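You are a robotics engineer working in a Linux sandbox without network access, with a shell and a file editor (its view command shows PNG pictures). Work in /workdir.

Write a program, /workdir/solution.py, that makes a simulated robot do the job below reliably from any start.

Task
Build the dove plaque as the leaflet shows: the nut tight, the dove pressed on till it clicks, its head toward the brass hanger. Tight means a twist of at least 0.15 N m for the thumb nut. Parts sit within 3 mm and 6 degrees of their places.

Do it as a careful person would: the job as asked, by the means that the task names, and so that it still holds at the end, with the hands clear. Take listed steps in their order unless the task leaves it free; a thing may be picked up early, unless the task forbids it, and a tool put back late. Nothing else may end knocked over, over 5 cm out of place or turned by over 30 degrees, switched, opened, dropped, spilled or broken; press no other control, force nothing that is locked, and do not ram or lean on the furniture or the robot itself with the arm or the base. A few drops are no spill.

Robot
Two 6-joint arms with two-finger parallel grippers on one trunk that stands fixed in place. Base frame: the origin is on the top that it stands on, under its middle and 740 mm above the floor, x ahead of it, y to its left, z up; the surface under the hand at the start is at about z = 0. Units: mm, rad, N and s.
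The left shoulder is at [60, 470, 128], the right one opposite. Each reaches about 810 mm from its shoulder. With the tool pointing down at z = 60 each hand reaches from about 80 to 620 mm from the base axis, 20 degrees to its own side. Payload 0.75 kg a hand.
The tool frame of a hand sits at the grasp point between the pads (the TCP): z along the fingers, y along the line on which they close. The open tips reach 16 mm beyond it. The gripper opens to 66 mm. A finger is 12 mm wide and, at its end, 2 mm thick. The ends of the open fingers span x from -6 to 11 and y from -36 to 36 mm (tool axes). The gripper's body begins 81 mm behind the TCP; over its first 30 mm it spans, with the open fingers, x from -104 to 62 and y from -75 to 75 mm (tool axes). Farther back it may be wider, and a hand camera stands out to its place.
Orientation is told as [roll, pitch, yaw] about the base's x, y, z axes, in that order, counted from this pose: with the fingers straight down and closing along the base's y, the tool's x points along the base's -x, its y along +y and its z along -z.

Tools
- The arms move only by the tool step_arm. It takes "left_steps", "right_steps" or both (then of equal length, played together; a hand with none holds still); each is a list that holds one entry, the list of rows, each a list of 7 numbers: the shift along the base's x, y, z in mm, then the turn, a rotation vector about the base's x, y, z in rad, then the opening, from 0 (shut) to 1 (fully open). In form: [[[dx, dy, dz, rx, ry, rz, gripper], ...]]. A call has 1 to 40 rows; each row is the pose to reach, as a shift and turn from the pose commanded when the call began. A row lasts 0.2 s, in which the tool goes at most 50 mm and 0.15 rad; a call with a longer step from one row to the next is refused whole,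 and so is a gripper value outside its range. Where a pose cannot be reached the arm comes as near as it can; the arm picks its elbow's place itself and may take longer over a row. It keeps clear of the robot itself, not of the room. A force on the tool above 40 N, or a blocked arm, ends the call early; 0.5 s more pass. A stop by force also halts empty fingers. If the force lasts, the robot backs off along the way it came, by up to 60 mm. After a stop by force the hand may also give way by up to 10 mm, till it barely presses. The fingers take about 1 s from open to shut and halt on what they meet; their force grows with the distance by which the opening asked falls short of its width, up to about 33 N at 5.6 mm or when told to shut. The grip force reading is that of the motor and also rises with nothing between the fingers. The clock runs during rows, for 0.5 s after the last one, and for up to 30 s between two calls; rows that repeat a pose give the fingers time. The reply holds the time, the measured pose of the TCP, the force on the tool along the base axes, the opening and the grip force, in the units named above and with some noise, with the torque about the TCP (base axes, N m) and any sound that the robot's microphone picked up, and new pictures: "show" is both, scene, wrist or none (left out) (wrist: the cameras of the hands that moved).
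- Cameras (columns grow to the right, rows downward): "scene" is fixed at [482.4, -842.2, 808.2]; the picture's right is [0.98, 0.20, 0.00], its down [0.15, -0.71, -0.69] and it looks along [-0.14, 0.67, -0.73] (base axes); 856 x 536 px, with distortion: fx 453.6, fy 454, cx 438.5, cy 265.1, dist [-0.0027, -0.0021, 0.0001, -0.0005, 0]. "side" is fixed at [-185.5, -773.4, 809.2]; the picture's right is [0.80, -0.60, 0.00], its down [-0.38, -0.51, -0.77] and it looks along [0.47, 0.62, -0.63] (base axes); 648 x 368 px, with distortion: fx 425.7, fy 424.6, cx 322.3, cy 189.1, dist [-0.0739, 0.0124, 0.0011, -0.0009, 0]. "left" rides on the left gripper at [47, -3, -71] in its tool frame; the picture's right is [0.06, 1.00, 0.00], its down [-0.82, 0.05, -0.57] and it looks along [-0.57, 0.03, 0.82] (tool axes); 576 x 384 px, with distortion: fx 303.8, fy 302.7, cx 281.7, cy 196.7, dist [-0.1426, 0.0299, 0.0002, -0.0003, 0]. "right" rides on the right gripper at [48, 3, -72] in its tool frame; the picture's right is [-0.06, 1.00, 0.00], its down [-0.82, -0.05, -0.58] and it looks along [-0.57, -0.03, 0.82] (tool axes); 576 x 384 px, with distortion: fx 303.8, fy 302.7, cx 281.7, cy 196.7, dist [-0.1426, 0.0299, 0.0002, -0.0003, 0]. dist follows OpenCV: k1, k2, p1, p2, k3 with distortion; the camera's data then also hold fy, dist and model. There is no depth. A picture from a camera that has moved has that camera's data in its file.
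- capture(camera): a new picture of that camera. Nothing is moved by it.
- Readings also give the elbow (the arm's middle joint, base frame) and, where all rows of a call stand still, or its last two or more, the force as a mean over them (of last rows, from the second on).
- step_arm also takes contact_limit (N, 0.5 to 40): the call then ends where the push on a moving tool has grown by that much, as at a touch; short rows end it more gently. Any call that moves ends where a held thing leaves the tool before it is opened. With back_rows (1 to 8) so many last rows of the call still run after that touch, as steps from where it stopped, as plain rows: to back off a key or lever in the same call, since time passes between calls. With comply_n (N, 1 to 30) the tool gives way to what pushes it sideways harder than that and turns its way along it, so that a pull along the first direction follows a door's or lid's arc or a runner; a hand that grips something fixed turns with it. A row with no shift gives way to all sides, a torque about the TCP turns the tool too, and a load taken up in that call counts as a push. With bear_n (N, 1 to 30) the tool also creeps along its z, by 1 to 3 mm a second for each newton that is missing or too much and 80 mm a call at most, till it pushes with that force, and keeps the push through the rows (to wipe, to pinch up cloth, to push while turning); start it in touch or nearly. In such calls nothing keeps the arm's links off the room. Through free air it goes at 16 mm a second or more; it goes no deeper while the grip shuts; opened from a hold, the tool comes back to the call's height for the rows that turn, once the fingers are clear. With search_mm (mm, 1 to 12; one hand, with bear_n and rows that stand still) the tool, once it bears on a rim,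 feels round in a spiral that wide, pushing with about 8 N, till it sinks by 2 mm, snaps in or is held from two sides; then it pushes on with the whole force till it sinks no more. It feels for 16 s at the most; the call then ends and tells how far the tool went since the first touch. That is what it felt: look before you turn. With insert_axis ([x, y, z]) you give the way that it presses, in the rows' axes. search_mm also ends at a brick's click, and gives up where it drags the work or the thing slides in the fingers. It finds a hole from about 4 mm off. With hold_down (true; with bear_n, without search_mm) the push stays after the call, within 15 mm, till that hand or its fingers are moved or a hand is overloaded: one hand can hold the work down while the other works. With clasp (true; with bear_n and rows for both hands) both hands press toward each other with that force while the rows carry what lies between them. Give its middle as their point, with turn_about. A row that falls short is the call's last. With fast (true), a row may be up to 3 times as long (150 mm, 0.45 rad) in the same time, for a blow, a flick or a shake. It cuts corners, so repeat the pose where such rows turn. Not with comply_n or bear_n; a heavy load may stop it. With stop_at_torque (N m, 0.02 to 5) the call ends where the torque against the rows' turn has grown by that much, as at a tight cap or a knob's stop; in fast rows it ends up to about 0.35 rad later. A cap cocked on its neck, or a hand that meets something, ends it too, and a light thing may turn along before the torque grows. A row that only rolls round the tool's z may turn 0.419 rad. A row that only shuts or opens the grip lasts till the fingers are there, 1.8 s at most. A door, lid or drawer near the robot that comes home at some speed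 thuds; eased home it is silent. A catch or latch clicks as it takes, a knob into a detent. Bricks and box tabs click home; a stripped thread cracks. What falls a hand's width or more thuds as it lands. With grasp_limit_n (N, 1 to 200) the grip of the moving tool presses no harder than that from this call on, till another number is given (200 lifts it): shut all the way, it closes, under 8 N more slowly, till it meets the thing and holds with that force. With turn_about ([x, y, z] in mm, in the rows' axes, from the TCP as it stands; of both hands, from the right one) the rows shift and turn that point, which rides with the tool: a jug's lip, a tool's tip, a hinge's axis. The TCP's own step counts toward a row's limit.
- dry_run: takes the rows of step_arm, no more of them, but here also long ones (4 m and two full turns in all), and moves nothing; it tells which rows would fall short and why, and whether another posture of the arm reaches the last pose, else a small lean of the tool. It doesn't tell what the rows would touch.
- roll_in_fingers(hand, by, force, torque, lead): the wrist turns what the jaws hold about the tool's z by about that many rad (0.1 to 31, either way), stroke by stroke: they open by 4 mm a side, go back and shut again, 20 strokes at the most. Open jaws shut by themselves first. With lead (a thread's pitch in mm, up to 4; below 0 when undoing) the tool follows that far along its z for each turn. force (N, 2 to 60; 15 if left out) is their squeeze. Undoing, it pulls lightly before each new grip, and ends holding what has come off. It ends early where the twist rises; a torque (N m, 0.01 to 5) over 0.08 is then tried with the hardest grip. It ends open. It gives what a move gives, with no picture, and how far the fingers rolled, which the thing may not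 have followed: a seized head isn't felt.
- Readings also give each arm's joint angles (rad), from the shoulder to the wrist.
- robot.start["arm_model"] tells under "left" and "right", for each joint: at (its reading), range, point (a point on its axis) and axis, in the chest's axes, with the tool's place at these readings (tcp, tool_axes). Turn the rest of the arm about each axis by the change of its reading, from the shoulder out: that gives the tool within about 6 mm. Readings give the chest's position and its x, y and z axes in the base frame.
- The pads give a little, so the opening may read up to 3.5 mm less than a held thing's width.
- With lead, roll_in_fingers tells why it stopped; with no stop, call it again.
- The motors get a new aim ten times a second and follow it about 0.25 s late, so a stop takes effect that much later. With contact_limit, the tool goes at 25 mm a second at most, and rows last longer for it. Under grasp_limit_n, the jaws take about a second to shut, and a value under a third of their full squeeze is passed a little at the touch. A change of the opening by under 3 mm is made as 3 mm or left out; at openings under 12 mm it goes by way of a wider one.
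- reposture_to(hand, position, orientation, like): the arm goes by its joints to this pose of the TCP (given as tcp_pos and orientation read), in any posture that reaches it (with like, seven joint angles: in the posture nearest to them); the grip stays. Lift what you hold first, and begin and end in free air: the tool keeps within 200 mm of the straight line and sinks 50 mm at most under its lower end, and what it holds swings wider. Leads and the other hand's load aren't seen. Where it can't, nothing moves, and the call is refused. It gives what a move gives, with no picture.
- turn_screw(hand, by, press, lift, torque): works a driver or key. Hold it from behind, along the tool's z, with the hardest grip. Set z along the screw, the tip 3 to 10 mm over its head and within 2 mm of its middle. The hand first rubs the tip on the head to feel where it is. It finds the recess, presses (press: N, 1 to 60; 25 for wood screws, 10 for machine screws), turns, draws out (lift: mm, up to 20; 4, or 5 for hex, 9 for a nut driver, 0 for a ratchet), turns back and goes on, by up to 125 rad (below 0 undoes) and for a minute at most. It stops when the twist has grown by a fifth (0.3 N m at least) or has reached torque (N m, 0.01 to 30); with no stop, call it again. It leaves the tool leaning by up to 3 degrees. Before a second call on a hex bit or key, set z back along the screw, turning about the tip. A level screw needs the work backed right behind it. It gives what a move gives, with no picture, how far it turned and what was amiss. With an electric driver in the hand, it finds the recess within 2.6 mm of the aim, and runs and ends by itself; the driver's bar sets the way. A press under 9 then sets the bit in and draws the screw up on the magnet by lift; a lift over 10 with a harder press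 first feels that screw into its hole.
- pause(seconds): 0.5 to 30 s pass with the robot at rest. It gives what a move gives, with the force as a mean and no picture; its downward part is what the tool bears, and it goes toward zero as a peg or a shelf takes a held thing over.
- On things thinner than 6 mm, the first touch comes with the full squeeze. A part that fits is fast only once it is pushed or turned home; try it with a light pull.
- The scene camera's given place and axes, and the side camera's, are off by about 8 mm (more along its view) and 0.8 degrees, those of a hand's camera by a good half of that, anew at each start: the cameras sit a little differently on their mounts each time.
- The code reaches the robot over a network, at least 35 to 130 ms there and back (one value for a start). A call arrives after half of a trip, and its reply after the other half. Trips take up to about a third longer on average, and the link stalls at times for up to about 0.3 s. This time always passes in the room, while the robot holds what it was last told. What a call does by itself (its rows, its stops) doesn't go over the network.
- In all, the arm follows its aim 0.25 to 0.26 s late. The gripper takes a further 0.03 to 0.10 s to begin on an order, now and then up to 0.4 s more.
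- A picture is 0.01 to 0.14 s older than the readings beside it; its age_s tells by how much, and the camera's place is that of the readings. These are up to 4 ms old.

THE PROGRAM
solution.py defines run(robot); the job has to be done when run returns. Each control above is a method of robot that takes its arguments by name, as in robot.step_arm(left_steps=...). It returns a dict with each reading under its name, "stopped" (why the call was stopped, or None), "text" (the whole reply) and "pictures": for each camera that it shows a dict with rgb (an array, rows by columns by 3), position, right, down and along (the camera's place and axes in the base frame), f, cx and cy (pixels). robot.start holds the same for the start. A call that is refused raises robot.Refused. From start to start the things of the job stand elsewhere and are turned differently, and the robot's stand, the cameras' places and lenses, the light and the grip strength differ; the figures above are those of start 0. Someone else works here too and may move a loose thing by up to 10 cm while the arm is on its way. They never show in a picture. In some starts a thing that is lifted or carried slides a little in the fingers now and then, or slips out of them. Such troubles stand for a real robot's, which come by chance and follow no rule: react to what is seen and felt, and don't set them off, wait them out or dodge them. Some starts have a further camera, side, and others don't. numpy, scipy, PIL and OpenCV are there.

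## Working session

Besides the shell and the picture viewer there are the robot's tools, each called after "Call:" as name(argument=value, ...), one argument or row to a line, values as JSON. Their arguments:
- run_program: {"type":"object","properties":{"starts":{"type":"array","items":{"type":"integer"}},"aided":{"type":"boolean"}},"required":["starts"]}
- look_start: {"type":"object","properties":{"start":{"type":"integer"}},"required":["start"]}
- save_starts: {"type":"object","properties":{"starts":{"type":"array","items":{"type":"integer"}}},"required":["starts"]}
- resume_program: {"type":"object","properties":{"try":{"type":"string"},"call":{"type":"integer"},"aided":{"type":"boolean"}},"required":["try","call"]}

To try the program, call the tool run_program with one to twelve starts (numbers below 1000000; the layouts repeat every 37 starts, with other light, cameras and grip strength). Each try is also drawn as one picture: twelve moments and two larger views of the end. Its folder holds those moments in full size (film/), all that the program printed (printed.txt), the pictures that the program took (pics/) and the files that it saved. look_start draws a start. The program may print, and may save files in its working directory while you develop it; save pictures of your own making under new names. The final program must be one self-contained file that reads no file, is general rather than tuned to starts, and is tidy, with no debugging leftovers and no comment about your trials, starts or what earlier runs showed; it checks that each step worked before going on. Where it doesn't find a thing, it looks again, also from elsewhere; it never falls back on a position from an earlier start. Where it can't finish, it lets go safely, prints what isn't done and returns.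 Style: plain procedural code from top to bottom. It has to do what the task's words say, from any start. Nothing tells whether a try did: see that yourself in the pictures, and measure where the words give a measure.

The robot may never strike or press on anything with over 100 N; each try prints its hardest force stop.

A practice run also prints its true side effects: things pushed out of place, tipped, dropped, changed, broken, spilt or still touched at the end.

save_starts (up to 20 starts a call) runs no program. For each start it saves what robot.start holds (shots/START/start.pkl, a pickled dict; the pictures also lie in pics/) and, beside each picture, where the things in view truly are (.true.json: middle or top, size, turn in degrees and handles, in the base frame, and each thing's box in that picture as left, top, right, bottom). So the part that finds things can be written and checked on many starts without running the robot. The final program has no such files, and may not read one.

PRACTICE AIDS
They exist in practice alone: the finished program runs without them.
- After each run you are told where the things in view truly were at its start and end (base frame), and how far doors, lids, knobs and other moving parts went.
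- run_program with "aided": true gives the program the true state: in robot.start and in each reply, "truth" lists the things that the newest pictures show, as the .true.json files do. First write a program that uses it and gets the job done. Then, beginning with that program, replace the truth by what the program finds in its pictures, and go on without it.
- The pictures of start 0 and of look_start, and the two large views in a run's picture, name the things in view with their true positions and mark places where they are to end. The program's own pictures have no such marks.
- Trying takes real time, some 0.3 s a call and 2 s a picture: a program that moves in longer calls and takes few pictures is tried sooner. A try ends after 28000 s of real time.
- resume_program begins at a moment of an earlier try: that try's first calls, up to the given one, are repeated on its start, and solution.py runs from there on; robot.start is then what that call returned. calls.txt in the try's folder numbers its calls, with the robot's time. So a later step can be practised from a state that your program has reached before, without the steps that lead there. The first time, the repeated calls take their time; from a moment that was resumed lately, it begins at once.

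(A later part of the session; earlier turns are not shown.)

```bash
cd /workdir && cat src/10_head* src/20_kin* src/30_models* src/40_vision*
```

```text
"""Builds the dove plaque: long rays, short rays, clamp disc, thumb nut, dove.

The arms' readings are some millimetres and degrees off, while the dovetails have half a
millimetre of play. So every part is measured with the hand cameras, by fitting a model of
its edges, and each move is reckoned from what the camera of the moving hand sees.
Units are mm, rad and N. A pose is a 4 x 4 matrix.
"""
import cv2
import numpy as np
from scipy.ndimage import gaussian_filter1d
from scipy.optimize import least_squares
from scipy.spatial.transform import Rotation

HANDS = ("left", "right")
inv = np.linalg.inv
norm = np.linalg.norm


class Record:
    """Some values kept together by name."""

    def __init__(self, **values):
        self.__dict__.update(values)


class Mishap(Exception):
    """A step has not worked and is to be tried again."""


class Lost(Mishap):
    """A thing has to be looked for before the step is tried again."""


class Unfinished(Exception):
    """The job cannot be taken any further."""


# ---------------------------------------------------------------- poses

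def pose(position=(0, 0, 0), turn=(0, 0, 0)):
    """The pose with this position and this rotation vector."""
    result = np.eye(4)
    result[:3, :3] = cv2.Rodrigues(np.array(turn, float))[0]
    result[:3, 3] = position
    return result


def flat(x, y, yaw, z=0.0):
    return pose((x, y, z), (0, 0, yaw))


def six(frame):
    """A pose as its position and rotation vector in one array."""
    return np.r_[frame[:3, 3], Rotation.from_matrix(frame[:3, :3]).as_rotvec()]


def from_six(values):
    return pose(values[:3], values[3:6])


def carry(frame, points):
    return np.asarray(points, float) @ frame[:3, :3].T + frame[:3, 3]


def yaw_of(frame):
    return np.arctan2(frame[1, 0], frame[0, 0])


def tilt_of(frame):
    return np.arccos(np.clip(abs(frame[2, 2]), 0, 1))


def levelled(frame, z=0.0):
    return flat(frame[0, 3], frame[1, 3], yaw_of(frame), z)


def shifted(frame, shift):
    return pose(shift) @ frame


def raised(frame, height):
    return shifted(frame, (0, 0, height))


def wrap(angle):
    return (angle + np.pi) % (2 * np.pi) - np.pi


def apart(first, second):
    """The level distance between two poses."""
    return norm(first[:2, 3] - second[:2, 3])


# ---------------------------------------------------------------- the arms' geometry

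SHOULDER = {"left": np.array([60.0, 470.0, 128.0]), "right": np.array([60.0, -470.0, 128.0])}
UPPER_ARM = np.array([59.55, 0.0, 300.0])
FOREARM = 300.0
HAND_LENGTH = 199.75
DOWN = np.diag([-1.0, 1.0, -1.0, 1.0])
FLANGE = np.array([[0.0, 0.0, 1.0], [0.0, 1.0, 0.0], [-1.0, 0.0, 0.0]])
JOINT_LOW = np.array([-3.0, -1.75, 0.45, -1.5, 0.15, -3.02])
JOINT_HIGH = np.array([3.0, 1.17, 3.05, 1.5, 2.16, 3.02])


def about(axis, angle):
    result = np.eye(3)
    first, second = (axis + 1) % 3, (axis + 2) % 3
    result[first, first] = result[second, second] = np.cos(angle)
    result[second, first] = np.sin(angle)
    result[first, second] = -result[second, first]
    return result


def tool_pose(hand, joints):
    upper = about(2, joints[0]) @ about(1, joints[1])
    fore = upper @ about(1, joints[2] - np.pi / 2)
    result = np.eye(4)
    result[:3, :3] = fore @ about(0, joints[3]) @ about(1, joints[4]) @ about(0, joints[5]) @ FLANGE
    result[:3, 3] = SHOULDER[hand] + upper @ UPPER_ARM + fore[:, 0] * FOREARM + result[:3, 2] * HAND_LENGTH
    return result


def joint_angles(hand, tool):
    """The elbow-up joint angles for a tool pose; beyond reach, those of the stretched arm."""
    wrist = tool[:3, 3] - tool[:3, 2] * HAND_LENGTH - SHOULDER[hand]
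    upper, crank = norm(UPPER_ARM), np.arctan2(UPPER_ARM[0], UPPER_ARM[2])
    bend = np.arccos(np.clip((wrist @ wrist - upper ** 2 - FOREARM ** 2) / (2 * upper * FOREARM), -1, 1))
    waist = np.arctan2(wrist[1], wrist[0])
    lean = np.arctan2(np.hypot(wrist[0], wrist[1]), wrist[2])
    lean -= np.arctan2(FOREARM * np.sin(bend), upper + FOREARM * np.cos(bend))
    rest = (about(2, waist) @ about(1, lean + bend - np.pi / 2)).T @ tool[:3, :3] @ FLANGE.T
    return np.array([waist, lean - crank, bend + crank, np.arctan2(rest[1, 0], -rest[2, 0]),
                     np.arccos(np.clip(rest[0, 0], -1, 1)), np.arctan2(rest[0, 1], rest[0, 2])])


def read_joints(reply, hand):
    """The joint angles of a reply, taken from its tool pose, which is told more finely."""
    tool = np.eye(4)
    tool[:3, :3] = Rotation.from_euler("xyz", reply[hand + "_orientation"]).as_matrix() @ DOWN[:3, :3]
    tool[:3, 3] = reply[hand + "_tcp_pos"]
    return joint_angles(hand, tool)


# ---------------------------------------------------------------- the parts' shapes
# A model is a list of prisms. Its origin lies on its underside: on the axis of the plate, the
# disc and the nut, under the dove's socket, and at the dovetail's end of a ray. Its x points to
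# the plate's hanger, to the dove's head and to a ray's round end.

TABLE, BLUE, WOOD, WHITE, GOLD, RED, STEEL, FINGER, NOT_TABLE = range(9)
TOP_COLOUR = np.array([(130, 95, 75), (80, 140, 200), (220, 170, 110), (235, 230, 220),
                       (200, 140, 30), (205, 60, 60), (150, 150, 150), (30, 28, 26)], float)
WALL_COLOUR = TOP_COLOUR * np.array([1, 0.6, 0.45, 0.7, 0.7, 0.6, 1, 1])[:, None]

PLATE_RADIUS, PLATE_TOP, TEETH_TOP, BOLT_TOP = 94.2, 9.0, 16.5, 61.0
SLOT_END, SLOT_MOUTH = 33.8, 53.75
RAY_HEIGHT, DISC_HEIGHT, NUT_HEIGHT = 12.0, 18.0, 11.0
SLOT_ANGLE = np.pi / 6


def prism(outline, bottom, top, tone, sharp=True):
    """An upright prism over an anticlockwise outline, with points sampled along that outline.

    Only the edges of a sharp prism are fitted; the others merely hide what lies behind them.
    """
    outline = np.asarray(outline, float)
    corners, points, ways = [], [], []
    for start, end in zip(outline, np.roll(outline, -1, axis=0)):
        length = norm(end - start)
        pieces, samples = int(length / 12) + 1, int(length / 1.8) + 1
        corners += [start + (end - start) * i / pieces for i in range(pieces)]
        points += [start + (end - start) * (i + 0.7) / (samples + 0.4) for i in range(samples)]
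        ways += [(end - start) / length] * samples
    return Record(corners=np.array(corners), points=np.array(points), ways=np.array(ways),
                  bottom=bottom, top=top, tone=tone, sharp=sharp)


def ellipse(length, width, sides=48, x=0.0, first=0.0):
    angles = first + np.arange(sides) * 2 * np.pi / sides
    return np.c_[x + length * np.cos(angles), width * np.sin(angles)]


def mirrored(half):
    """The whole outline of a shape whose left half is given from its front to its back."""
    return list(half) + [(x, -y) for x, y in reversed(half) if y > 0]


def turned(outline, angle):
    return np.asarray(outline, float) @ about(2, angle)[:2, :2].T


def ray_outline(length, widest, dovetail):
    tip = [(widest[0] + (length - widest[0]) * np.cos(a), widest[1] * np.sin(a)) for a in np.radians([0, 30, 60, 90])]
    return mirrored(tip + dovetail)


def plate_model():
    slot = [(SLOT_MOUTH, -5.0), (SLOT_END, -6.95), (SLOT_END, 6.95), (SLOT_MOUTH, 5.0)]
    stripe = [(59.0, -4.1), (90.4, -4.1), (90.4, 4.1), (59.0, 4.1)]
    model = [prism(ellipse(PLATE_RADIUS, PLATE_RADIUS, 72), 0, PLATE_TOP - 0.3, BLUE)]
    model += [prism(turned(stripe, k * SLOT_ANGLE), PLATE_TOP, PLATE_TOP, GOLD if k % 2 else WHITE)
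              for k in range(12)]
    model.append(prism(np.vstack([turned(slot, k * SLOT_ANGLE) for k in range(12)]), PLATE_TOP, TEETH_TOP, WOOD))
    model.append(prism(ellipse(2.8, 2.8, 12), TEETH_TOP, BOLT_TOP, STEEL, sharp=False))
    return model


LONG_RAY = ray_outline(106.8, (91.4, 13.2), [(25.8, 7.15), (19.9, 4.2), (0, 6.4)])
SHORT_RAY = ray_outline(75.2, (64.0, 10.4), [(25.9, 6.9), (19.9, 4.35), (0, 6.35)])
DOVE_FEATHERS = [(9.6, 0), (9.5, 11.3), (19.3, 19.5), (29.3, 31.6), (35.6, 41.7), (38.4, 48.6), (38.0, 52.0),
                 (34.4, 51.7), (25.1, 44.4), (26.1, 54.3), (24.6, 57.3), (21.3, 56.0), (14.2, 46.1),
                 (12.7, 52.2), (10.6, 54.5), (7.6, 52.6), (4.0, 43.2), (0.5, 46.3), (-2.5, 44.2), (-3.7, 35.8),
                 (-6.5, 35.7), (-8.2, 32.3), (-6.6, 24.1), (-3.6, 18.0), (1.3, 12.1), (0.3, 5.0), (-21.4, 5.8),
                 (-27.0, 10.0), (-34.1, 13.2), (-40.4, 14.7), (-45.6, 14.5), (-47.5, 11.5), (-45.6, 8.4),
                 (-51.0, 7.0), (-52.8, 3.8), (-48.4, 0)]

MODELS = {
    "plate": plate_model(),
    "long ray": [prism(LONG_RAY, 0, RAY_HEIGHT, GOLD)],
    "long ray's face": [prism(LONG_RAY, RAY_HEIGHT, RAY_HEIGHT, GOLD)],
    "short ray": [prism(SHORT_RAY, 0, RAY_HEIGHT, WHITE)],
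    "disc": [prism(ellipse(55, 55, 64), 0, 6.4, RED), prism(ellipse(19.6, 19.6, 36), 6.4, 18.5, RED),
             prism(ellipse(3.5, 3.5, 16), 20, 20, FINGER)],
    "hanger": [prism(ellipse(15.3, 15.3, 24, x=123.4), 0, 3, GOLD), prism(ellipse(7, 7, 16, x=123.4), 3.1, 3.1, TABLE)],
    "nut": [prism(ellipse(13.8, 13.8, 24), 0, NUT_HEIGHT, GOLD)],
    "dove": [prism(mirrored(DOVE_FEATHERS), 0, 5.6, WHITE),
             prism(ellipse(8.5, 8.5, 16, x=31), 6, 14, WHITE, sharp=False),
             prism(ellipse(27, 11.3, 24), 0, 17, WHITE, sharp=False)],
}

# The room that a thing takes on the table: circles along its x, each as (x, radius).
FOOTPRINTS = {
    "plate": [(0, 95)],
    "plaque": [(0, 143)],
    "long ray": [(x, max(6.5, 5 + x / 11)) for x in range(5, 94, 8)],
    "short ray": [(x, max(6.5, 5 + x / 11)) for x in np.linspace(5, 65, 9)],
    "disc": [(0, 55)],
    "nut": [(0, 14)],
    "dove": [(2, 61)],
}


# ---------------------------------------------------------------- pictures

# A finger's outline as the hand camera sees it, in tool axes with y counted from the pad's face:
# its near edge, the corners of its tip and its far edge.
FINGER_EDGES = np.array([[(14.36, 14.9, -14.0), (8.3, 2.05, 16.0)], [(8.3, 0.25, 16.2), (-1.3, 0.0, 15.75)],
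                         [(-1.3, 0.0, 15.75), (-15.7, 3.96, -24.0)]])
FINGER_COVER = np.array([(30, 70, -42), (23, 30, -38), (19, 19, -28), (15.2, 14.9, -14), (12.2, 8.5, 1), (9.3, 2, 17),
                         (9.3, -0.6, 17), (-1.8, -0.8, 17), (-8.5, 1.2, -4), (-15.7, 3.2, -24), (-24, 4, -50),
                         (-24, 3, -80), (0, 70, -80), (25, 70, -60)])


def project(picture, points):
    """The pixels of points given in the camera's axes."""
    k1, k2, p1, p2, k3 = picture["dist"]
    depth = np.maximum(points[..., 2], 5.0)
    x, y = np.clip(points[..., 0] / depth, -3, 3), np.clip(points[..., 1] / depth, -3, 3)
    r2 = x * x + y * y
    gain = 1 + r2 * (k1 + r2 * (k2 + r2 * k3))
    return np.stack([picture["f"] * (x * gain + 2 * p1 * x * y + p2 * (r2 + 2 * x * x)) + picture["cx"],
                     picture["fy"] * (y * gain + p1 * (r2 + 2 * y * y) + 2 * p2 * x * y) + picture["cy"]], -1)


def pixels_of(shot, frame, points):
    """The pixels of points given in the axes of a pose."""
    return project(shot.picture, carry(inv(shot.camera) @ frame, points))


def sample(image, pixels, outside=0, smooth=True):
    """The image's values at a table of pixels."""
    pixels = pixels.astype(np.float32)
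    return cv2.remap(image, pixels[..., 0], pixels[..., 1], cv2.INTER_LINEAR if smooth else cv2.INTER_NEAREST,
                     borderValue=(outside,) * 4)


def fill(image, pixels, value):
    cv2.fillPoly(image, [np.round(pixels * 16).astype(np.int32)], value, shift=4)


def camera_axes(picture):
    """The camera's pose as a picture tells it."""
    left, _, right = np.linalg.svd(np.array([picture["right"], picture["down"], picture["along"]]).T)
    result = pose(picture["position"])
    result[:3, :3] = left @ right
    return result


def finger_mask(picture, mount, gap):
    mask = np.zeros(picture["rgb"].shape[:2], np.uint8)
    outline = np.vstack([np.linspace(a, b, 4, endpoint=False)
                         for a, b in zip(FINGER_COVER, np.roll(FINGER_COVER, -1, axis=0))])
    for side in (1, -1):
        fill(mask, project(picture, carry(inv(mount), (outline + (0, gap / 2, 0)) * (1, side, 1))), 1)
    return mask > 0


def ramp(values, zero, one):
    return np.clip((values - zero) / (one - zero), 0, 1)


def altered(record, **changes):
    return Record(**{**vars(record), **changes})


def yellowness(shot):
    """The picture as a measure that is high on gold, whatever it mirrors and also where it glints."""
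    red, green, blue = np.log(shot.rgb + 20).transpose(2, 0, 1)
    yellow = ramp(2 * green - red - blue, 0.1, 0.5)
    return np.dstack([50 * np.minimum(yellow + ramp(shot.rgb[..., 1], 205, 245), 1)] * 3)


def colour_maps(shot):
    """For each tone, how much each pixel looks like it (0 to 1); under FINGER, what is hidden."""
    if shot.maps is None:
        red, green, blue = np.log(cv2.GaussianBlur(shot.rgb, (0, 0), 0.7) + 6).transpose(2, 0, 1)
        warmth, purple = (red - blue) / 2, red + blue - 2 * green
        table = (abs(warmth - 0.31) < 0.19) & (abs(purple - 0.03) < 0.12) & (red > 4.0) & ~shot.fingers
        small = cv2.resize(np.dstack([warmth * table, purple * table, green * table, table]).astype(np.float32),
                           None, fx=0.125, fy=0.125, interpolation=cv2.INTER_AREA)
        small = cv2.GaussianBlur(small, (0, 0), 4) + 0.02 * cv2.GaussianBlur(small, (0, 0), 16)
        small += 1e-3 * np.array([0.3, 0.02, 4.55, 1], np.float32)
        near = cv2.resize(small[..., :3] / small[..., 3:], shot.fingers.shape[::-1])
        cooler, purple, brighter = near[..., 0] - warmth, purple - near[..., 1], green - near[..., 2]
        lit = ramp(red, 3.4, 3.8)
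        grain = cv2.GaussianBlur(abs(cv2.GaussianBlur(green, (0, 0), 1) - cv2.GaussianBlur(green, (0, 0), 2)), (0, 0), 1.5)
        brown = ramp(abs(cooler), 0.14, 0.08) * ramp(abs(purple), 0.14, 0.08)
        shot.maps = {
            TABLE: brown * ramp(grain, 0.016, 0.008),
            NOT_TABLE: 1 - brown * ramp(brighter, 0.25, 0.12),
            BLUE: ramp(warmth, -0.05, -0.2) * ramp(blue, 3.6, 4.0),
            WHITE: ramp(cooler, 0.06, 0.14) * ramp(brighter, 0.15, 0.35) * ramp(warmth, -0.15, -0.05),
            GOLD: ramp(purple - ramp(brighter, 0.08, 0.3) * 0.3, -0.14, -0.3) * lit * ramp(warmth, -0.1, 0.0),
            RED: ramp(purple, 0.25, 0.5) * lit,
            FINGER: np.maximum(shot.fingers, ramp(np.maximum(red, blue) - near[..., 2], -0.3, -0.55)
                               * ramp(warmth, 0.25, 0.15)).astype(np.float32),
        }
    return shot.maps


# ---------------------------------------------------------------- fitting models to edges

def render(shot, scene):
    """Paints a scene, a list of (model, pose), as labels, layer by layer from below.

    Prism number n shows as 2n + 2 on its walls and 2n + 3 on its top; 0 is the table, 1 a finger.
    """
    labels = np.zeros(shot.fingers.shape, np.uint8)
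    prisms = [(part, frame) for model, frame in scene for part in model]
    floors = carry(inv(scene[0][1]), [frame[:3, 3] for _, frame in prisms])[:, 2]
    tops = np.round(floors + [part.top for part, _ in prisms], 2)
    levels = np.unique(tops)
    for below, level in zip([-np.inf, *levels], levels):
        faces = []
        for number, (part, frame) in enumerate(prisms):
            if floors[number] + part.bottom < level + 0.01 and tops[number] >= level:
                heights = np.clip(np.array([below, level]) - floors[number], part.bottom, part.top)
                low, high = (pixels_of(shot, frame, np.insert(part.corners, 2, z, axis=1)) for z in heights)
                if np.ptp(heights) > 0.02:
                    walls = np.stack([low, np.roll(low, -1, axis=0), np.roll(high, -1, axis=0), high], axis=1)
                    for wall in np.round(walls * 16).astype(np.int32):
                        cv2.fillConvexPoly(labels, wall, 2 * number + 2, shift=4)
                if tops[number] == level:
                    faces.append((high, 2 * number + 3))
        for outline, label in faces:
            fill(labels, outline, label)
    labels[shot.fingers] = 1
    tones = np.array([TABLE, FINGER] + [part.tone for part, _ in prisms for _ in range(2)])
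    colours = np.where((np.arange(len(tones)) % 2 == 1)[:, None], TOP_COLOUR[tones], WALL_COLOUR[tones])
    return labels, tones, colours


def edge_pixels(shot, frame, points, ways):
    """The pixels of edge points and the normals there that point out of the shape."""
    pixels = pixels_of(shot, frame, points)
    along = pixels_of(shot, frame, points + 0.1 * ways) - pixels
    along /= np.maximum(norm(along, axis=1), 1e-9)[:, None]
    return pixels, np.c_[-along[:, 1], along[:, 0]]


def visible_edges(shot, scene, numbers):
    """The edge points of some things of a scene that should show, in the first one's axes, with the change of colour there.

    The walls of gold mirror what lies before them, so their foot is of no use on blue.
    """
    labels, tones, colours = render(shot, scene)
    prisms = [(part, frame, index in numbers) for index, (model, frame) in enumerate(scene) for part in model]
    found = []
    for number, (part, frame, wanted) in enumerate(prisms):
        for z, label in ((part.top, 2 * number + 3), (part.bottom, 2 * number + 2)):
            if not (wanted and part.sharp) or (label % 2 == 0 and part.top == part.bottom):
                continue
            points, ways = np.insert(part.points, 2, z, axis=1), np.insert(part.ways, 2, 0, axis=1)
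            pixels, normals = edge_pixels(shot, frame, points, ways)
            around = sample(labels, pixels[:, None] + normals[:, None] * np.array([-2.6, -1.5, 1.5, 2.8])[:, None],
                            outside=1, smooth=False)
            inner, outer = around[:, 1], around[:, 2]
            use = (inner == label) & (around[:, 0] // 2 == number + 1) & (outer != label) & (outer == around[:, 3])
            use &= (outer != 1) & (tones[outer] != STEEL) & (outer != 2 * number + 3)
            if part.tone == GOLD:
                use &= (tones[outer] != GOLD) & ((tones[outer] != BLUE) | (label % 2 == 1))
            change = colours[outer] - colours[inner]
            change /= np.maximum(norm(change, axis=1), 1e-9)[:, None]
            change[(tones[outer] == GOLD) | (part.tone == GOLD)] = 0
            own = inv(scene[numbers[0]][1]) @ frame
            found.append((carry(own, points[use]), ways[use] @ own[:3, :3].T, change[use]))
    points, ways, change = (np.concatenate(column) for column in zip(*found))
    return Record(shot=shot, points=points, ways=ways, change=change)


def find_edges(edges, frame, reach):
    """Looks across each edge point for the edge whose colour changes as expected; gives its pixel, normal and strength."""
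    pixels, normals = edge_pixels(edges.shot, frame, edges.points, edges.ways)
    steps = np.arange(-reach - 2, reach + 2.01, 0.5)
    profiles = sample(edges.shot.rgb, pixels[:, None] + normals[:, None] * steps[:, None])
    slopes = 2 * gaussian_filter1d(profiles, 1.4, axis=1, order=1)[:, 3:-3]
    steps = steps[3:-3]
    size = norm(slopes, axis=2) + 1e-6
    agreement = np.where(edges.change.any(axis=1)[:, None], np.einsum("nsc,nc->ns", slopes, edges.change) / size, 1)
    strength = size * ramp(agreement, -0.1, 0.4)
    peaks = (strength[:, 1:-1] >= strength[:, :-2]) & (strength[:, 1:-1] > strength[:, 2:])
    merit = peaks * np.sqrt(strength[:, 1:-1]) * np.exp(-0.5 * (steps[1:-1] / (reach + 1)) ** 2)
    best, rows = merit.argmax(axis=1) + 1, np.arange(len(pixels))
    before, peak, after = (strength[rows, best + k] for k in (-1, 0, 1))
    offset = steps[best] + 0.25 * (before - after) / np.minimum(before - 2 * peak + after, -1e-6)
    return pixels + normals * offset[:, None], normals, peak * (merit.max(axis=1) > 0)


def leash(spread, pivot=(0, 0, 0)):
    """The information matrix of a pose that may be off by these shifts and turns about a pivot."""
    lever = np.eye(6)
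    lever[:3, 3:] = np.cross(pivot, np.eye(3))
    return lever.T @ np.diag(1 / np.asarray(spread, float) ** 2) @ lever


def fit_edges(sights, frame, prior, stiffness, reach):
    """Moves a pose, held toward a prior, till the edge points of each shot lie on that picture's edges.

    Gives the pose, the share of the points that have found their edge, and the information matrix.
    """
    goals, normals, strength = map(np.concatenate, zip(*(find_edges(edges, frame, reach) for edges in sights)))
    weight = ramp(strength, 3, 9)
    nudges = np.diag([0.01] * 3 + [0.0001] * 3)

    def misses(trial):
        pixels = np.vstack([pixels_of(edges.shot, trial, edges.points) for edges in sights])
        return ((pixels - goals) * normals).sum(axis=1)

    miss = misses(frame)
    slopes = np.array([(misses(frame @ from_six(nudge)) - miss) / nudge.max() for nudge in nudges]).T
    for scale in np.geomspace(0.6 * reach, 0.2 * reach + 0.1, 6):
        trust = weight / (1 + (miss / scale) ** 2) ** 2
        information = slopes.T @ (slopes * trust[:, None])
        pull = slopes.T @ (trust * miss) + stiffness @ six(inv(prior) @ frame)
        frame = frame @ from_six(-np.linalg.solve(information + stiffness, pull))
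        miss = misses(frame)
    return frame, np.mean((weight > 0.3) & (abs(miss) < 0.9)), information


def fit_thing(shots, scene, numbers, stiffness, reaches, riders=()):
    """Fits some things of a scene as one body and gives the first one's pose; the riders merely move with them."""
    scene = list(scene)
    prior = scene[numbers[0]][1]
    fit = Record(frame=prior)
    for reach in reaches:
        sights = [visible_edges(shot, scene, numbers) for shot in shots]
        sights = [edges for edges in sights if len(edges.points) >= 12]
        if not sights:
            return Record(frame=fit.frame, share=0.0, count=0, information=np.zeros((6, 6)))
        before = fit.frame
        fit.frame, fit.share, fit.information = fit_edges(sights, before, prior, stiffness, reach)
        fit.count = int(fit.share * sum(len(edges.points) for edges in sights))
        for number in {*numbers, *riders}:
            scene[number] = (scene[number][0], fit.frame @ inv(before) @ scene[number][1])
    return fit


def fit_part(shots, scene, kind, frame, stiffness, reaches=(6, 4, 2.5, 1.5)):
    """Fits a thing that lies about at a pose, before a scene."""
    return fit_thing(shots, scene + [(MODELS[kind], frame)], [len(scene)], stiffness, reaches)


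def find_mount(shot, nominal):
    """Where the camera sits on its hand, told by where it sees the open fingers."""
    points, ways = [], []
    for side in (1, -1):
        for (start, end), count in zip((FINGER_EDGES + (0, shot.gap / 2, 0)) * (1, side, 1), (20, 8, 20)):
            points.append(start + np.linspace(0.1, 0.9, count)[:, None] * (end - start))
            ways.append(np.tile(side * (end - start) / norm(end - start), (count, 1)))
    points, ways = np.vstack(points), np.vstack(ways)
    frame, brightened = inv(nominal), altered(shot, rgb=20 * np.sqrt(shot.rgb), camera=np.eye(4))
    normals = edge_pixels(brightened, frame, points, ways)[1]
    light = cv2.GaussianBlur(np.log(shot.rgb.max(axis=2) + 15), (0, 0), 2)
    shifts = np.mgrid[-10:10.1:1, -10:10.1:1, -18:18.1:2].reshape(3, -1).T
    pixels = project(shot.picture, carry(frame, points)[None] + shifts[:, None])
    rise = sample(light, pixels + normals) - sample(light, pixels - normals)
    fitted = shifted(frame, shifts[np.clip(rise, -0.1, 0.1).mean(axis=1).argmax()])
    edges = Record(shot=brightened, points=points, ways=ways, change=np.full((len(points), 3), 3 ** -0.5))
    for reach in (5, 3, 1.5):
        fitted = fit_edges([edges], fitted, frame, leash([8] * 3 + [0.004] * 3), reach)[0]
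    return inv(fitted)


# ---------------------------------------------------------------- searching from above

def sharpness(shot, points):
    """How finely a shot resolves a level surface at these points."""
    return shot.camera[2, 3] * (100 / norm(points - shot.camera[:3, 3], axis=-1)) ** 3


def overhead(shots, tone, centre, half, step, z):
    """The plane at height z from straight above, its rows running along y: where it has a tone, and where it is seen."""
    line = np.arange(-half, half + 1) * step
    x, y = np.meshgrid(centre[0] + line, centre[1] + line)
    plane = np.dstack([x, y, np.full_like(x, z)])
    match, seen, weight = np.zeros((3, *x.shape), np.float32)
    for shot in shots:
        maps, points = colour_maps(shot), carry(inv(shot.camera), plane).astype(np.float32)
        pixels = project(shot.picture, points)
        shown = (1 - sample(maps[FINGER], pixels, outside=1)) * (points[..., 2] > 20)
        trust = shown * sharpness(shot, plane)
        match += trust * sample(maps[tone], pixels)
        weight += trust
        seen = np.maximum(seen, shown)
    return seen * match / (weight + 1e-6), seen


def template(scene, tone, yaw, half, step, rim):
    """A scene from above as two masks, each summing to 1: where a tone shows, and a rim round that."""
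    image = np.zeros((2 * half + 1,) * 2, np.uint8)
    for part, frame in sorted(((part, frame) for model, frame in scene for part in model),
                              key=lambda entry: entry[0].top + entry[1][2, 3]):
        outline = carry(flat(0, 0, yaw) @ frame, np.insert(part.corners, 2, 0, axis=1))[:, :2]
        fill(image, outline / step + half, int(part.tone == tone))
    distance = cv2.distanceTransform(1 - image, cv2.DIST_L2, 3) * step
    around = (distance > rim[0]) & (distance <= rim[1])
    return (image / image.sum()).astype(np.float32), (around / around.sum()).astype(np.float32)


def search(shots, scene, tone, z, centre, radius, yaws, step, rim, by_colour=True):
    """Matches a scene's plan with the pictures round a place, by its tone or as anything but bare table.

    Gives the best places as (score, pose).
    """
    size = max(norm(carry(frame, np.insert(part.corners, 2, 0, axis=1))[:, :2], axis=1).max()
               for model, frame in scene for part in model if part.tone == tone)
    half, reach = int((size + rim[1]) / step) + 1, int(radius / step) + 1
    match, seen = overhead(shots, tone if by_colour else NOT_TABLE, centre, half + reach, step, z)
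    best = np.full((2 * reach + 1,) * 2, -1, np.float32)
    best_yaw = np.zeros_like(best)
    for yaw in yaws:
        inside, around = (cv2.matchTemplate(match, mask, cv2.TM_CCORR)
                          / (0.92 * cv2.matchTemplate(seen, mask, cv2.TM_CCORR) + 0.08)
                          for mask in template(scene, tone, yaw, half, step, rim))
        better = inside - around > best
        best[better], best_yaw[better] = (inside - around)[better], yaw
    window = np.ones((2 * int(12 / step) + 1,) * 2, np.uint8)
    rows, columns = np.nonzero((best >= cv2.dilate(best, window)) & (best > 0.15))
    places = [(best[r, c], flat(centre[0] + (c - reach) * step, centre[1] + (r - reach) * step, best_yaw[r, c]))
              for r, c in zip(rows, columns)]
    return sorted(places, key=lambda place: -place[0])
```

```bash
cd /workdir && cat src/50_arms* src/60_room* 
```

```text
# ---------------------------------------------------------------- moving the arms
# A joint trails its command, by its load and by its friction. An arm's record keeps how far
# each command leads at present (lead) and which way each joint went last (ways).

BLOCKED = 13.0


def true_tool(arm, joints):
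    """Where the tool truly is at these readings."""
    return arm.stand @ tool_pose(arm.hand, joints + arm.errors)


def aim(arm, tool):
    """The readings at which the tool truly has this pose."""
    return wrap(joint_angles(arm.hand, inv(arm.stand) @ tool) - arm.errors)


def reach_of(arm, frame):
    return norm(frame[:2, 3] - SHOULDER[arm.hand][:2])


def trail(arm, joints, ways):
    """By how much the commands have to lead for the joints to get to these readings, going these ways."""
    reach = reach_of(arm, tool_pose(arm.hand, joints)) / 1000
    return (np.array([0, -51 * reach, -7, 0, 0, 0]) + ways * np.array([3, 3 + 35 * reach, 5, 2, 4, 2])) / 1000


def take_readings(arm, reply):
    arm.reply = reply
    arm.joints = read_joints(reply, arm.hand)
    arm.tool = true_tool(arm, arm.joints)
    arm.gap = reply[arm.hand + "_finger_gap"]
    arm.heard += str(reply.get("heard", ""))


def row_count(arm, here, there, step):
    """In how many rows the joints get from here to there if the tool goes at most that far in each."""
    tools = [tool_pose(arm.hand, joints) for joints in np.linspace(here, there, 7)]
    strides = np.array([six(inv(a) @ b) for a, b in zip(tools, tools[1:])])
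    return int(6 * max(norm(strides[:, :3], axis=1).max() / step, norm(strides[:, 3:], axis=1).max() / 0.14)) + 1


def as_rows(arm, commands):
    base = tool_pose(arm.hand, arm.joints + arm.lead)
    tools = [tool_pose(arm.hand, joints) for joints in commands]
    rows = [np.r_[tool[:3, 3] - base[:3, 3], six(tool @ inv(base))[3:], arm.grip].tolist() for tool in tools]
    return {arm.hand + "_steps": [rows]}


def note_stop(arm):
    """After a stop the command rests where the arm has come to rest."""
    arm.ways = np.zeros(6)
    arm.lead = trail(arm, arm.joints, arm.ways)


def send(arm, commands):
    """Plays joint commands, each as one row or as few as will do."""
    path = []
    for here, there in zip([arm.joints + arm.lead] + commands, commands):
        path += list(np.linspace(here, there, row_count(arm, here, there, 46) + 1)[1:])
    for first in range(0, len(path), 40):
        part = path[first:first + 40]
        take_readings(arm, arm.robot.step_arm(**as_rows(arm, part)))
        if arm.reply["stopped"]:
            note_stop(arm)
            raise Mishap(f"the {arm.hand} arm was stopped: {arm.reply['stopped']}")
        arm.lead = part[-1] - arm.joints


def move_joints(arm, stations, step=42.0):
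    """Goes through a list of readings. After a long way, where the joints have got to tells their lead anew."""
    start, commands = arm.joints, []
    surplus = np.clip(arm.lead - trail(arm, start, arm.ways), -0.008, 0.008)
    for here, there in zip([start] + stations, stations):
        ways = np.where(abs(there - here) > 0.002, np.sign(there - here), arm.ways)
        leg = np.linspace(here, there, row_count(arm, here, there, step) + 1)
        for joints in leg[1:] if ways[1] == arm.ways[1] else leg:
            commands.append(joints + trail(arm, joints, ways) + surplus * np.exp(-3 * abs(joints - start).max()))
        arm.ways = ways
    send(arm, commands + commands[-1:])
    if abs(arm.joints - start).max() > 0.4:
        usual = trail(arm, arm.joints, arm.ways)
        arm.lead = usual + np.clip(0.7 * (arm.lead - usual), -0.015, 0.015)


def move(arm, *tools, step=42.0):
    move_joints(arm, [aim(arm, tool) for tool in tools], step)


def settle(arm, joints):
    """Brings all joints but the shoulder finely to readings close by, with a dying wiggle that frees them of friction."""
    joints = np.r_[joints[0], arm.joints[1], joints[2:]]
    arm.ways = np.zeros(6)
    usual = trail(arm, joints, arm.ways)
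    swing = np.array([10, 0, -22, 10, 22, 10]) / 1000 * min(1, reach_of(arm, arm.tool) / 300)
    send(arm, [joints + usual + swing * size for size in (-0.5, 0.9, -0.82, 0.74, -0.66, 0.58, -0.5, 0.42, -0.34, 0, 0)])
    arm.lead += (usual - arm.lead) * (0.5, 0, 0.5, 0.5, 0.5, 0.5)


def hover(arm, tool, height):
    """Settles the arm about so high above a pose that the shoulder alone can then take it to."""
    joints = aim(arm, tool)
    above = joints - (0, height / reach_of(arm, tool), 0, 0, 0, 0)
    for _ in range(3):
        spare = (above[1] - arm.joints[1]) * reach_of(arm, tool)
        if not -4 < spare < 7 or abs(above - arm.joints).max() > 0.06:
            move_joints(arm, [above], step=20)
    settle(arm, joints)


def sink(arm, depth, elbow=0.0, wags=()):
    """Lets the shoulder alone, which keeps the other joints as they are, take the command so much lower.

    The elbow may bend by some angle on the way, and the wrist roll through a list of angles.
    """
    ways = np.r_[arm.ways[0], np.sign(depth), arm.ways[2:]]
    start = arm.joints + arm.lead + trail(arm, arm.joints, ways) - trail(arm, arm.joints, arm.ways)
    end = start + (0, depth / reach_of(arm, arm.tool), elbow, 0, 0, 0)
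    path = np.linspace(start, end, max(int(abs(depth) / 5) + 2, len(wags)))
    path[:len(wags), 5] += wags
    arm.ways = ways
    send(arm, list(path))


def bearing_down(arm):
    return arm.reply[arm.hand + "_contact_force"][2]


def lower(arm, depth, nudges):
    """Sinks the tool so far unless it is blocked, with at most so many nudges more where it falls short.

    Tells how much of the way is left.
    """
    goal = arm.tool[2, 3] - depth
    if depth > 10:
        sink(arm, depth - 6)
    if arm.tool[2, 3] > goal + 0.5 and bearing_down(arm) < BLOCKED:
        sink(arm, min(arm.tool[2, 3] - goal, 10))
    for _ in range(nudges):
        if arm.tool[2, 3] > goal + 0.8 and bearing_down(arm) < BLOCKED:
            sink(arm, 0.0035 * reach_of(arm, arm.tool))
    return arm.tool[2, 3] - goal


def turn_wrist(arm, turns):
    """Lets the wrist alone turn the command through these rotation vectors in tool axes."""
    wrist = tool_pose(arm.hand, arm.joints + arm.lead) @ pose((0, 0, -HAND_LENGTH))
    send(arm, [joint_angles(arm.hand, wrist @ pose(turn=turn) @ pose((0, 0, HAND_LENGTH))) for turn in turns])


def set_grip(arm, gap):
    arm.grip = min(1.0, gap / 66)
    send(arm, [arm.joints + arm.lead])


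def make_shot(arm, picture):
    """A picture from the arm's camera with all that is known about it."""
    return Record(picture=picture, rgb=picture["rgb"].astype(np.float32), arm=arm, joints=arm.joints, gap=arm.gap,
                  camera=arm.tool @ arm.mount, fingers=finger_mask(picture, arm.mount, arm.gap), maps=None)


def look(arm):
    return make_shot(arm, arm.robot.capture(camera=arm.hand)["pictures"][arm.hand])


def new_arm(robot, hand):
    picture = robot.start["pictures"][hand]
    arm = Record(robot=robot, hand=hand, errors=np.zeros(6), stand=np.eye(4), ways=np.zeros(6), grip=1.0, held=None,
                 heard="")
    take_readings(arm, robot.start)
    arm.lead = trail(arm, arm.joints, arm.ways)
    arm.mount = inv(tool_pose(hand, arm.joints)) @ camera_axes(picture)
    arm.mount = find_mount(make_shot(arm, picture), arm.mount)
    return arm


# ---------------------------------------------------------------- where an arm can go
# Between two places an arm rises, draws in to a ring round its own foot, where nothing tall
# stands, swings round there and reaches out again.

TRAVEL_HEIGHT = 105.0
RING = 250.0
POLE_RADIUS, POLE_FOOT_RADIUS = 33.0, 52.0
LEAFLET_SLOPE, LEAFLET_HEIGHT, LEAFLET_TO_WALL = np.radians(30), 275.0, 200.0
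# The hand as balls in tool axes, each as (x, y, z, radius).
HAND_BALLS = np.array([(3, 0, 0, 24), (0, 22, -45, 27), (0, -22, -45, 27), (0, 45, -100, 32), (0, -45, -100, 32),
                       (38, 0, -85, 27), (-40, 0, -110, 35), (-78, 0, -100, 29), (-78, 0, -130, 30),
                       (0, 0, -150, 48), (0, 0, -200, 40)], float)


def inward(arm):
    """The way round, 1 or -1, in which the arm swings from straight ahead toward the middle."""
    return -np.sign(SHOULDER[arm.hand][1])


def heading(arm, place):
    """The direction from the arm's shoulder to a place."""
    way = place[:2] - SHOULDER[arm.hand][:2]
    return np.arctan2(way[1], way[0])


def polar(arm, bearing, reach, z):
    """The pose at this bearing and reach from the arm's shoulder, its x pointing outward."""
    return flat(*SHOULDER[arm.hand][:2], bearing) @ pose((reach, 0, z))


def leaflet_gap(table, points):
    """How far points are from the leaflet and from the wall behind it."""
    if table.leaflet is None:
        return np.full(len(points), np.inf)
    x, y, z = carry(inv(table.leaflet), points).T
    front = z * np.sin(LEAFLET_SLOPE) - x * np.cos(LEAFLET_SLOPE)
    return np.minimum(np.max([front, abs(y) - table.leaflet_width / 2, z - LEAFLET_HEIGHT], axis=0), LEAFLET_TO_WALL - x)


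def can_take(arm, table, tool, spare=0.0):
    """Whether the joints can give the tool this pose, clear of the trunk's pole, the leaflet and the wall."""
    joints = aim(arm, tool)
    if (joints < JOINT_LOW + spare).any() or (joints > JOINT_HIGH - spare).any():
        return False
    centres, radii = carry(tool, HAND_BALLS[:, :3]), HAND_BALLS[:, 3] + 100 * spare
    pole_gap = norm(centres[:, :2], axis=1) - np.where(centres[:, 2] < 60, POLE_FOOT_RADIUS, POLE_RADIUS)
    forearm = np.linspace(SHOULDER[arm.hand][:2], centres[-1, :2], 30)
    wrist = carry(inv(polar(arm, heading(arm, tool[:3, 3]), 0, 0)), centres[-1])
    return bool((np.minimum(pole_gap, leaflet_gap(table, centres)) > radii).all()
                and norm(forearm, axis=1).min() > POLE_RADIUS + 35 and wrist[0] > 80)


def line(arm, joints, shift):
    """The readings along a straight shift of the tool from where it is at these readings, drawn in where that is too far."""
    start, count = true_tool(arm, joints), int(norm(shift) / 60) + 1
    stations = []
    for share in np.arange(1, count + 1) / count:
        tool = shifted(start, np.multiply(shift, share))
        while aim(arm, tool)[2] < JOINT_LOW[2]:
            tool = shifted(tool, -2 * polar(arm, heading(arm, tool[:3, 3]), 0, 0)[:3, 0])
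        stations.append(np.clip(joints + wrap(aim(arm, tool) - joints), JOINT_LOW, JOINT_HIGH))
    return stations


def way_up(arm, joints):
    rise = TRAVEL_HEIGHT - true_tool(arm, joints)[2, 3]
    return [joints] + (line(arm, joints, (0, 0, rise)) if rise > 8 else [])


def way_in(arm, joints):
    middle = true_tool(arm, joints) @ pose((0, 0, -100))
    return line(arm, joints, polar(arm, heading(arm, middle[:3, 3]), RING, middle[2, 3])[:3, 3] - middle[:3, 3])


def route(arm, table, joints):
    """The readings along a safe way to these."""
    up, down = way_up(arm, arm.joints), way_up(arm, joints)
    direct = [true_tool(arm, between) for between in np.linspace(up[-1], down[-1], 11)]
    near = apart(direct[0], direct[-1]) < 160 or max(reach_of(arm, tool) for tool in direct) < RING + 40
    if not (near and all(can_take(arm, table, tool) for tool in direct[1:-1])):
        up, down = up + way_in(arm, up[-1]), down + way_in(arm, down[-1])
    return up[1:] + down[::-1]


def clears_itself(arm, table, tool):
    """Whether the robot lets the hand get to a pose close to its own body."""
    if reach_of(arm, tool) > 210 and norm(tool[:2, 3]) > 170:
        return True
    return "fall short" not in arm.robot.dry_run(**as_rows(arm, route(arm, table, aim(arm, tool))))["text"]


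def park(arm, table):
    rest = polar(arm, 0.6 * inward(arm), 210, 170) @ DOWN
    if apart(arm.tool, rest) > 30 or arm.tool[2, 3] < TRAVEL_HEIGHT:
        move_joints(arm, route(arm, table, aim(arm, rest)))


def travel(arm, table, tool, above=0.0):
    """Takes the hand to a pose, or so far above it, after the other hand has left the middle of the table."""
    if abs(arm.other.tool[1, 3]) < 330:
        park(arm.other, table)
    move_joints(arm, route(arm, table, line(arm, aim(arm, tool), (0, 0, above))[-1]))


def view_pose(arm, table, place, distance, roll, lean):
    """A tool pose from which the camera sees a place clear of the fingers, leaning outward about so much."""
    sight = np.array([-0.27, 0.0, 0.96]) * distance + arm.mount[:3, 3]
    for extra in np.arange(0, 0.95, 0.1):
        for way in np.radians([0, 180, 45, -45, 90, -90]):
            tilt = pose(turn=(extra * np.sin(way), -lean - extra * np.cos(way), 0))
            tool = pose(place, (0, 0, heading(arm, place))) @ tilt @ DOWN @ flat(0, 0, roll) @ pose(-sight)
            if tool[2, 3] > 110 and can_take(arm, table, tool, 0.1):
                return tool
    return None


def circles(kind, frame):
    """A footprint on the table, as rows of x, y and radius."""
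    along, radii = np.array(FOOTPRINTS[kind], float).T
    return np.c_[frame[:2, 3] + np.outer(along, frame[:2, 0]), radii]


def gap_between(first, second):
    return (norm(first[:, None, :2] - second[:, :2], axis=2) - first[:, 2:] - second[:, 2]).min()


def in_the_way(things, footprint, gap):
    """The things that come nearer to a footprint than that."""
    return [thing for thing in things if gap_between(footprint, circles(thing.kind, thing.frame)) < gap]


def has_room(table, footprint, gap):
    """Whether a footprint lies on the table top, that far from its edge, the leaflet and the pole."""
    edge = [cv2.pointPolygonTest(table.outline, (float(x), float(y)), True) for x, y, _ in footprint]
    room = [edge, leaflet_gap(table, footprint * (1, 1, 0)), norm(footprint[:, :2], axis=1) - POLE_FOOT_RADIUS]
    return bool((np.min(room, axis=0) > footprint[:, 2] + gap).all())
```

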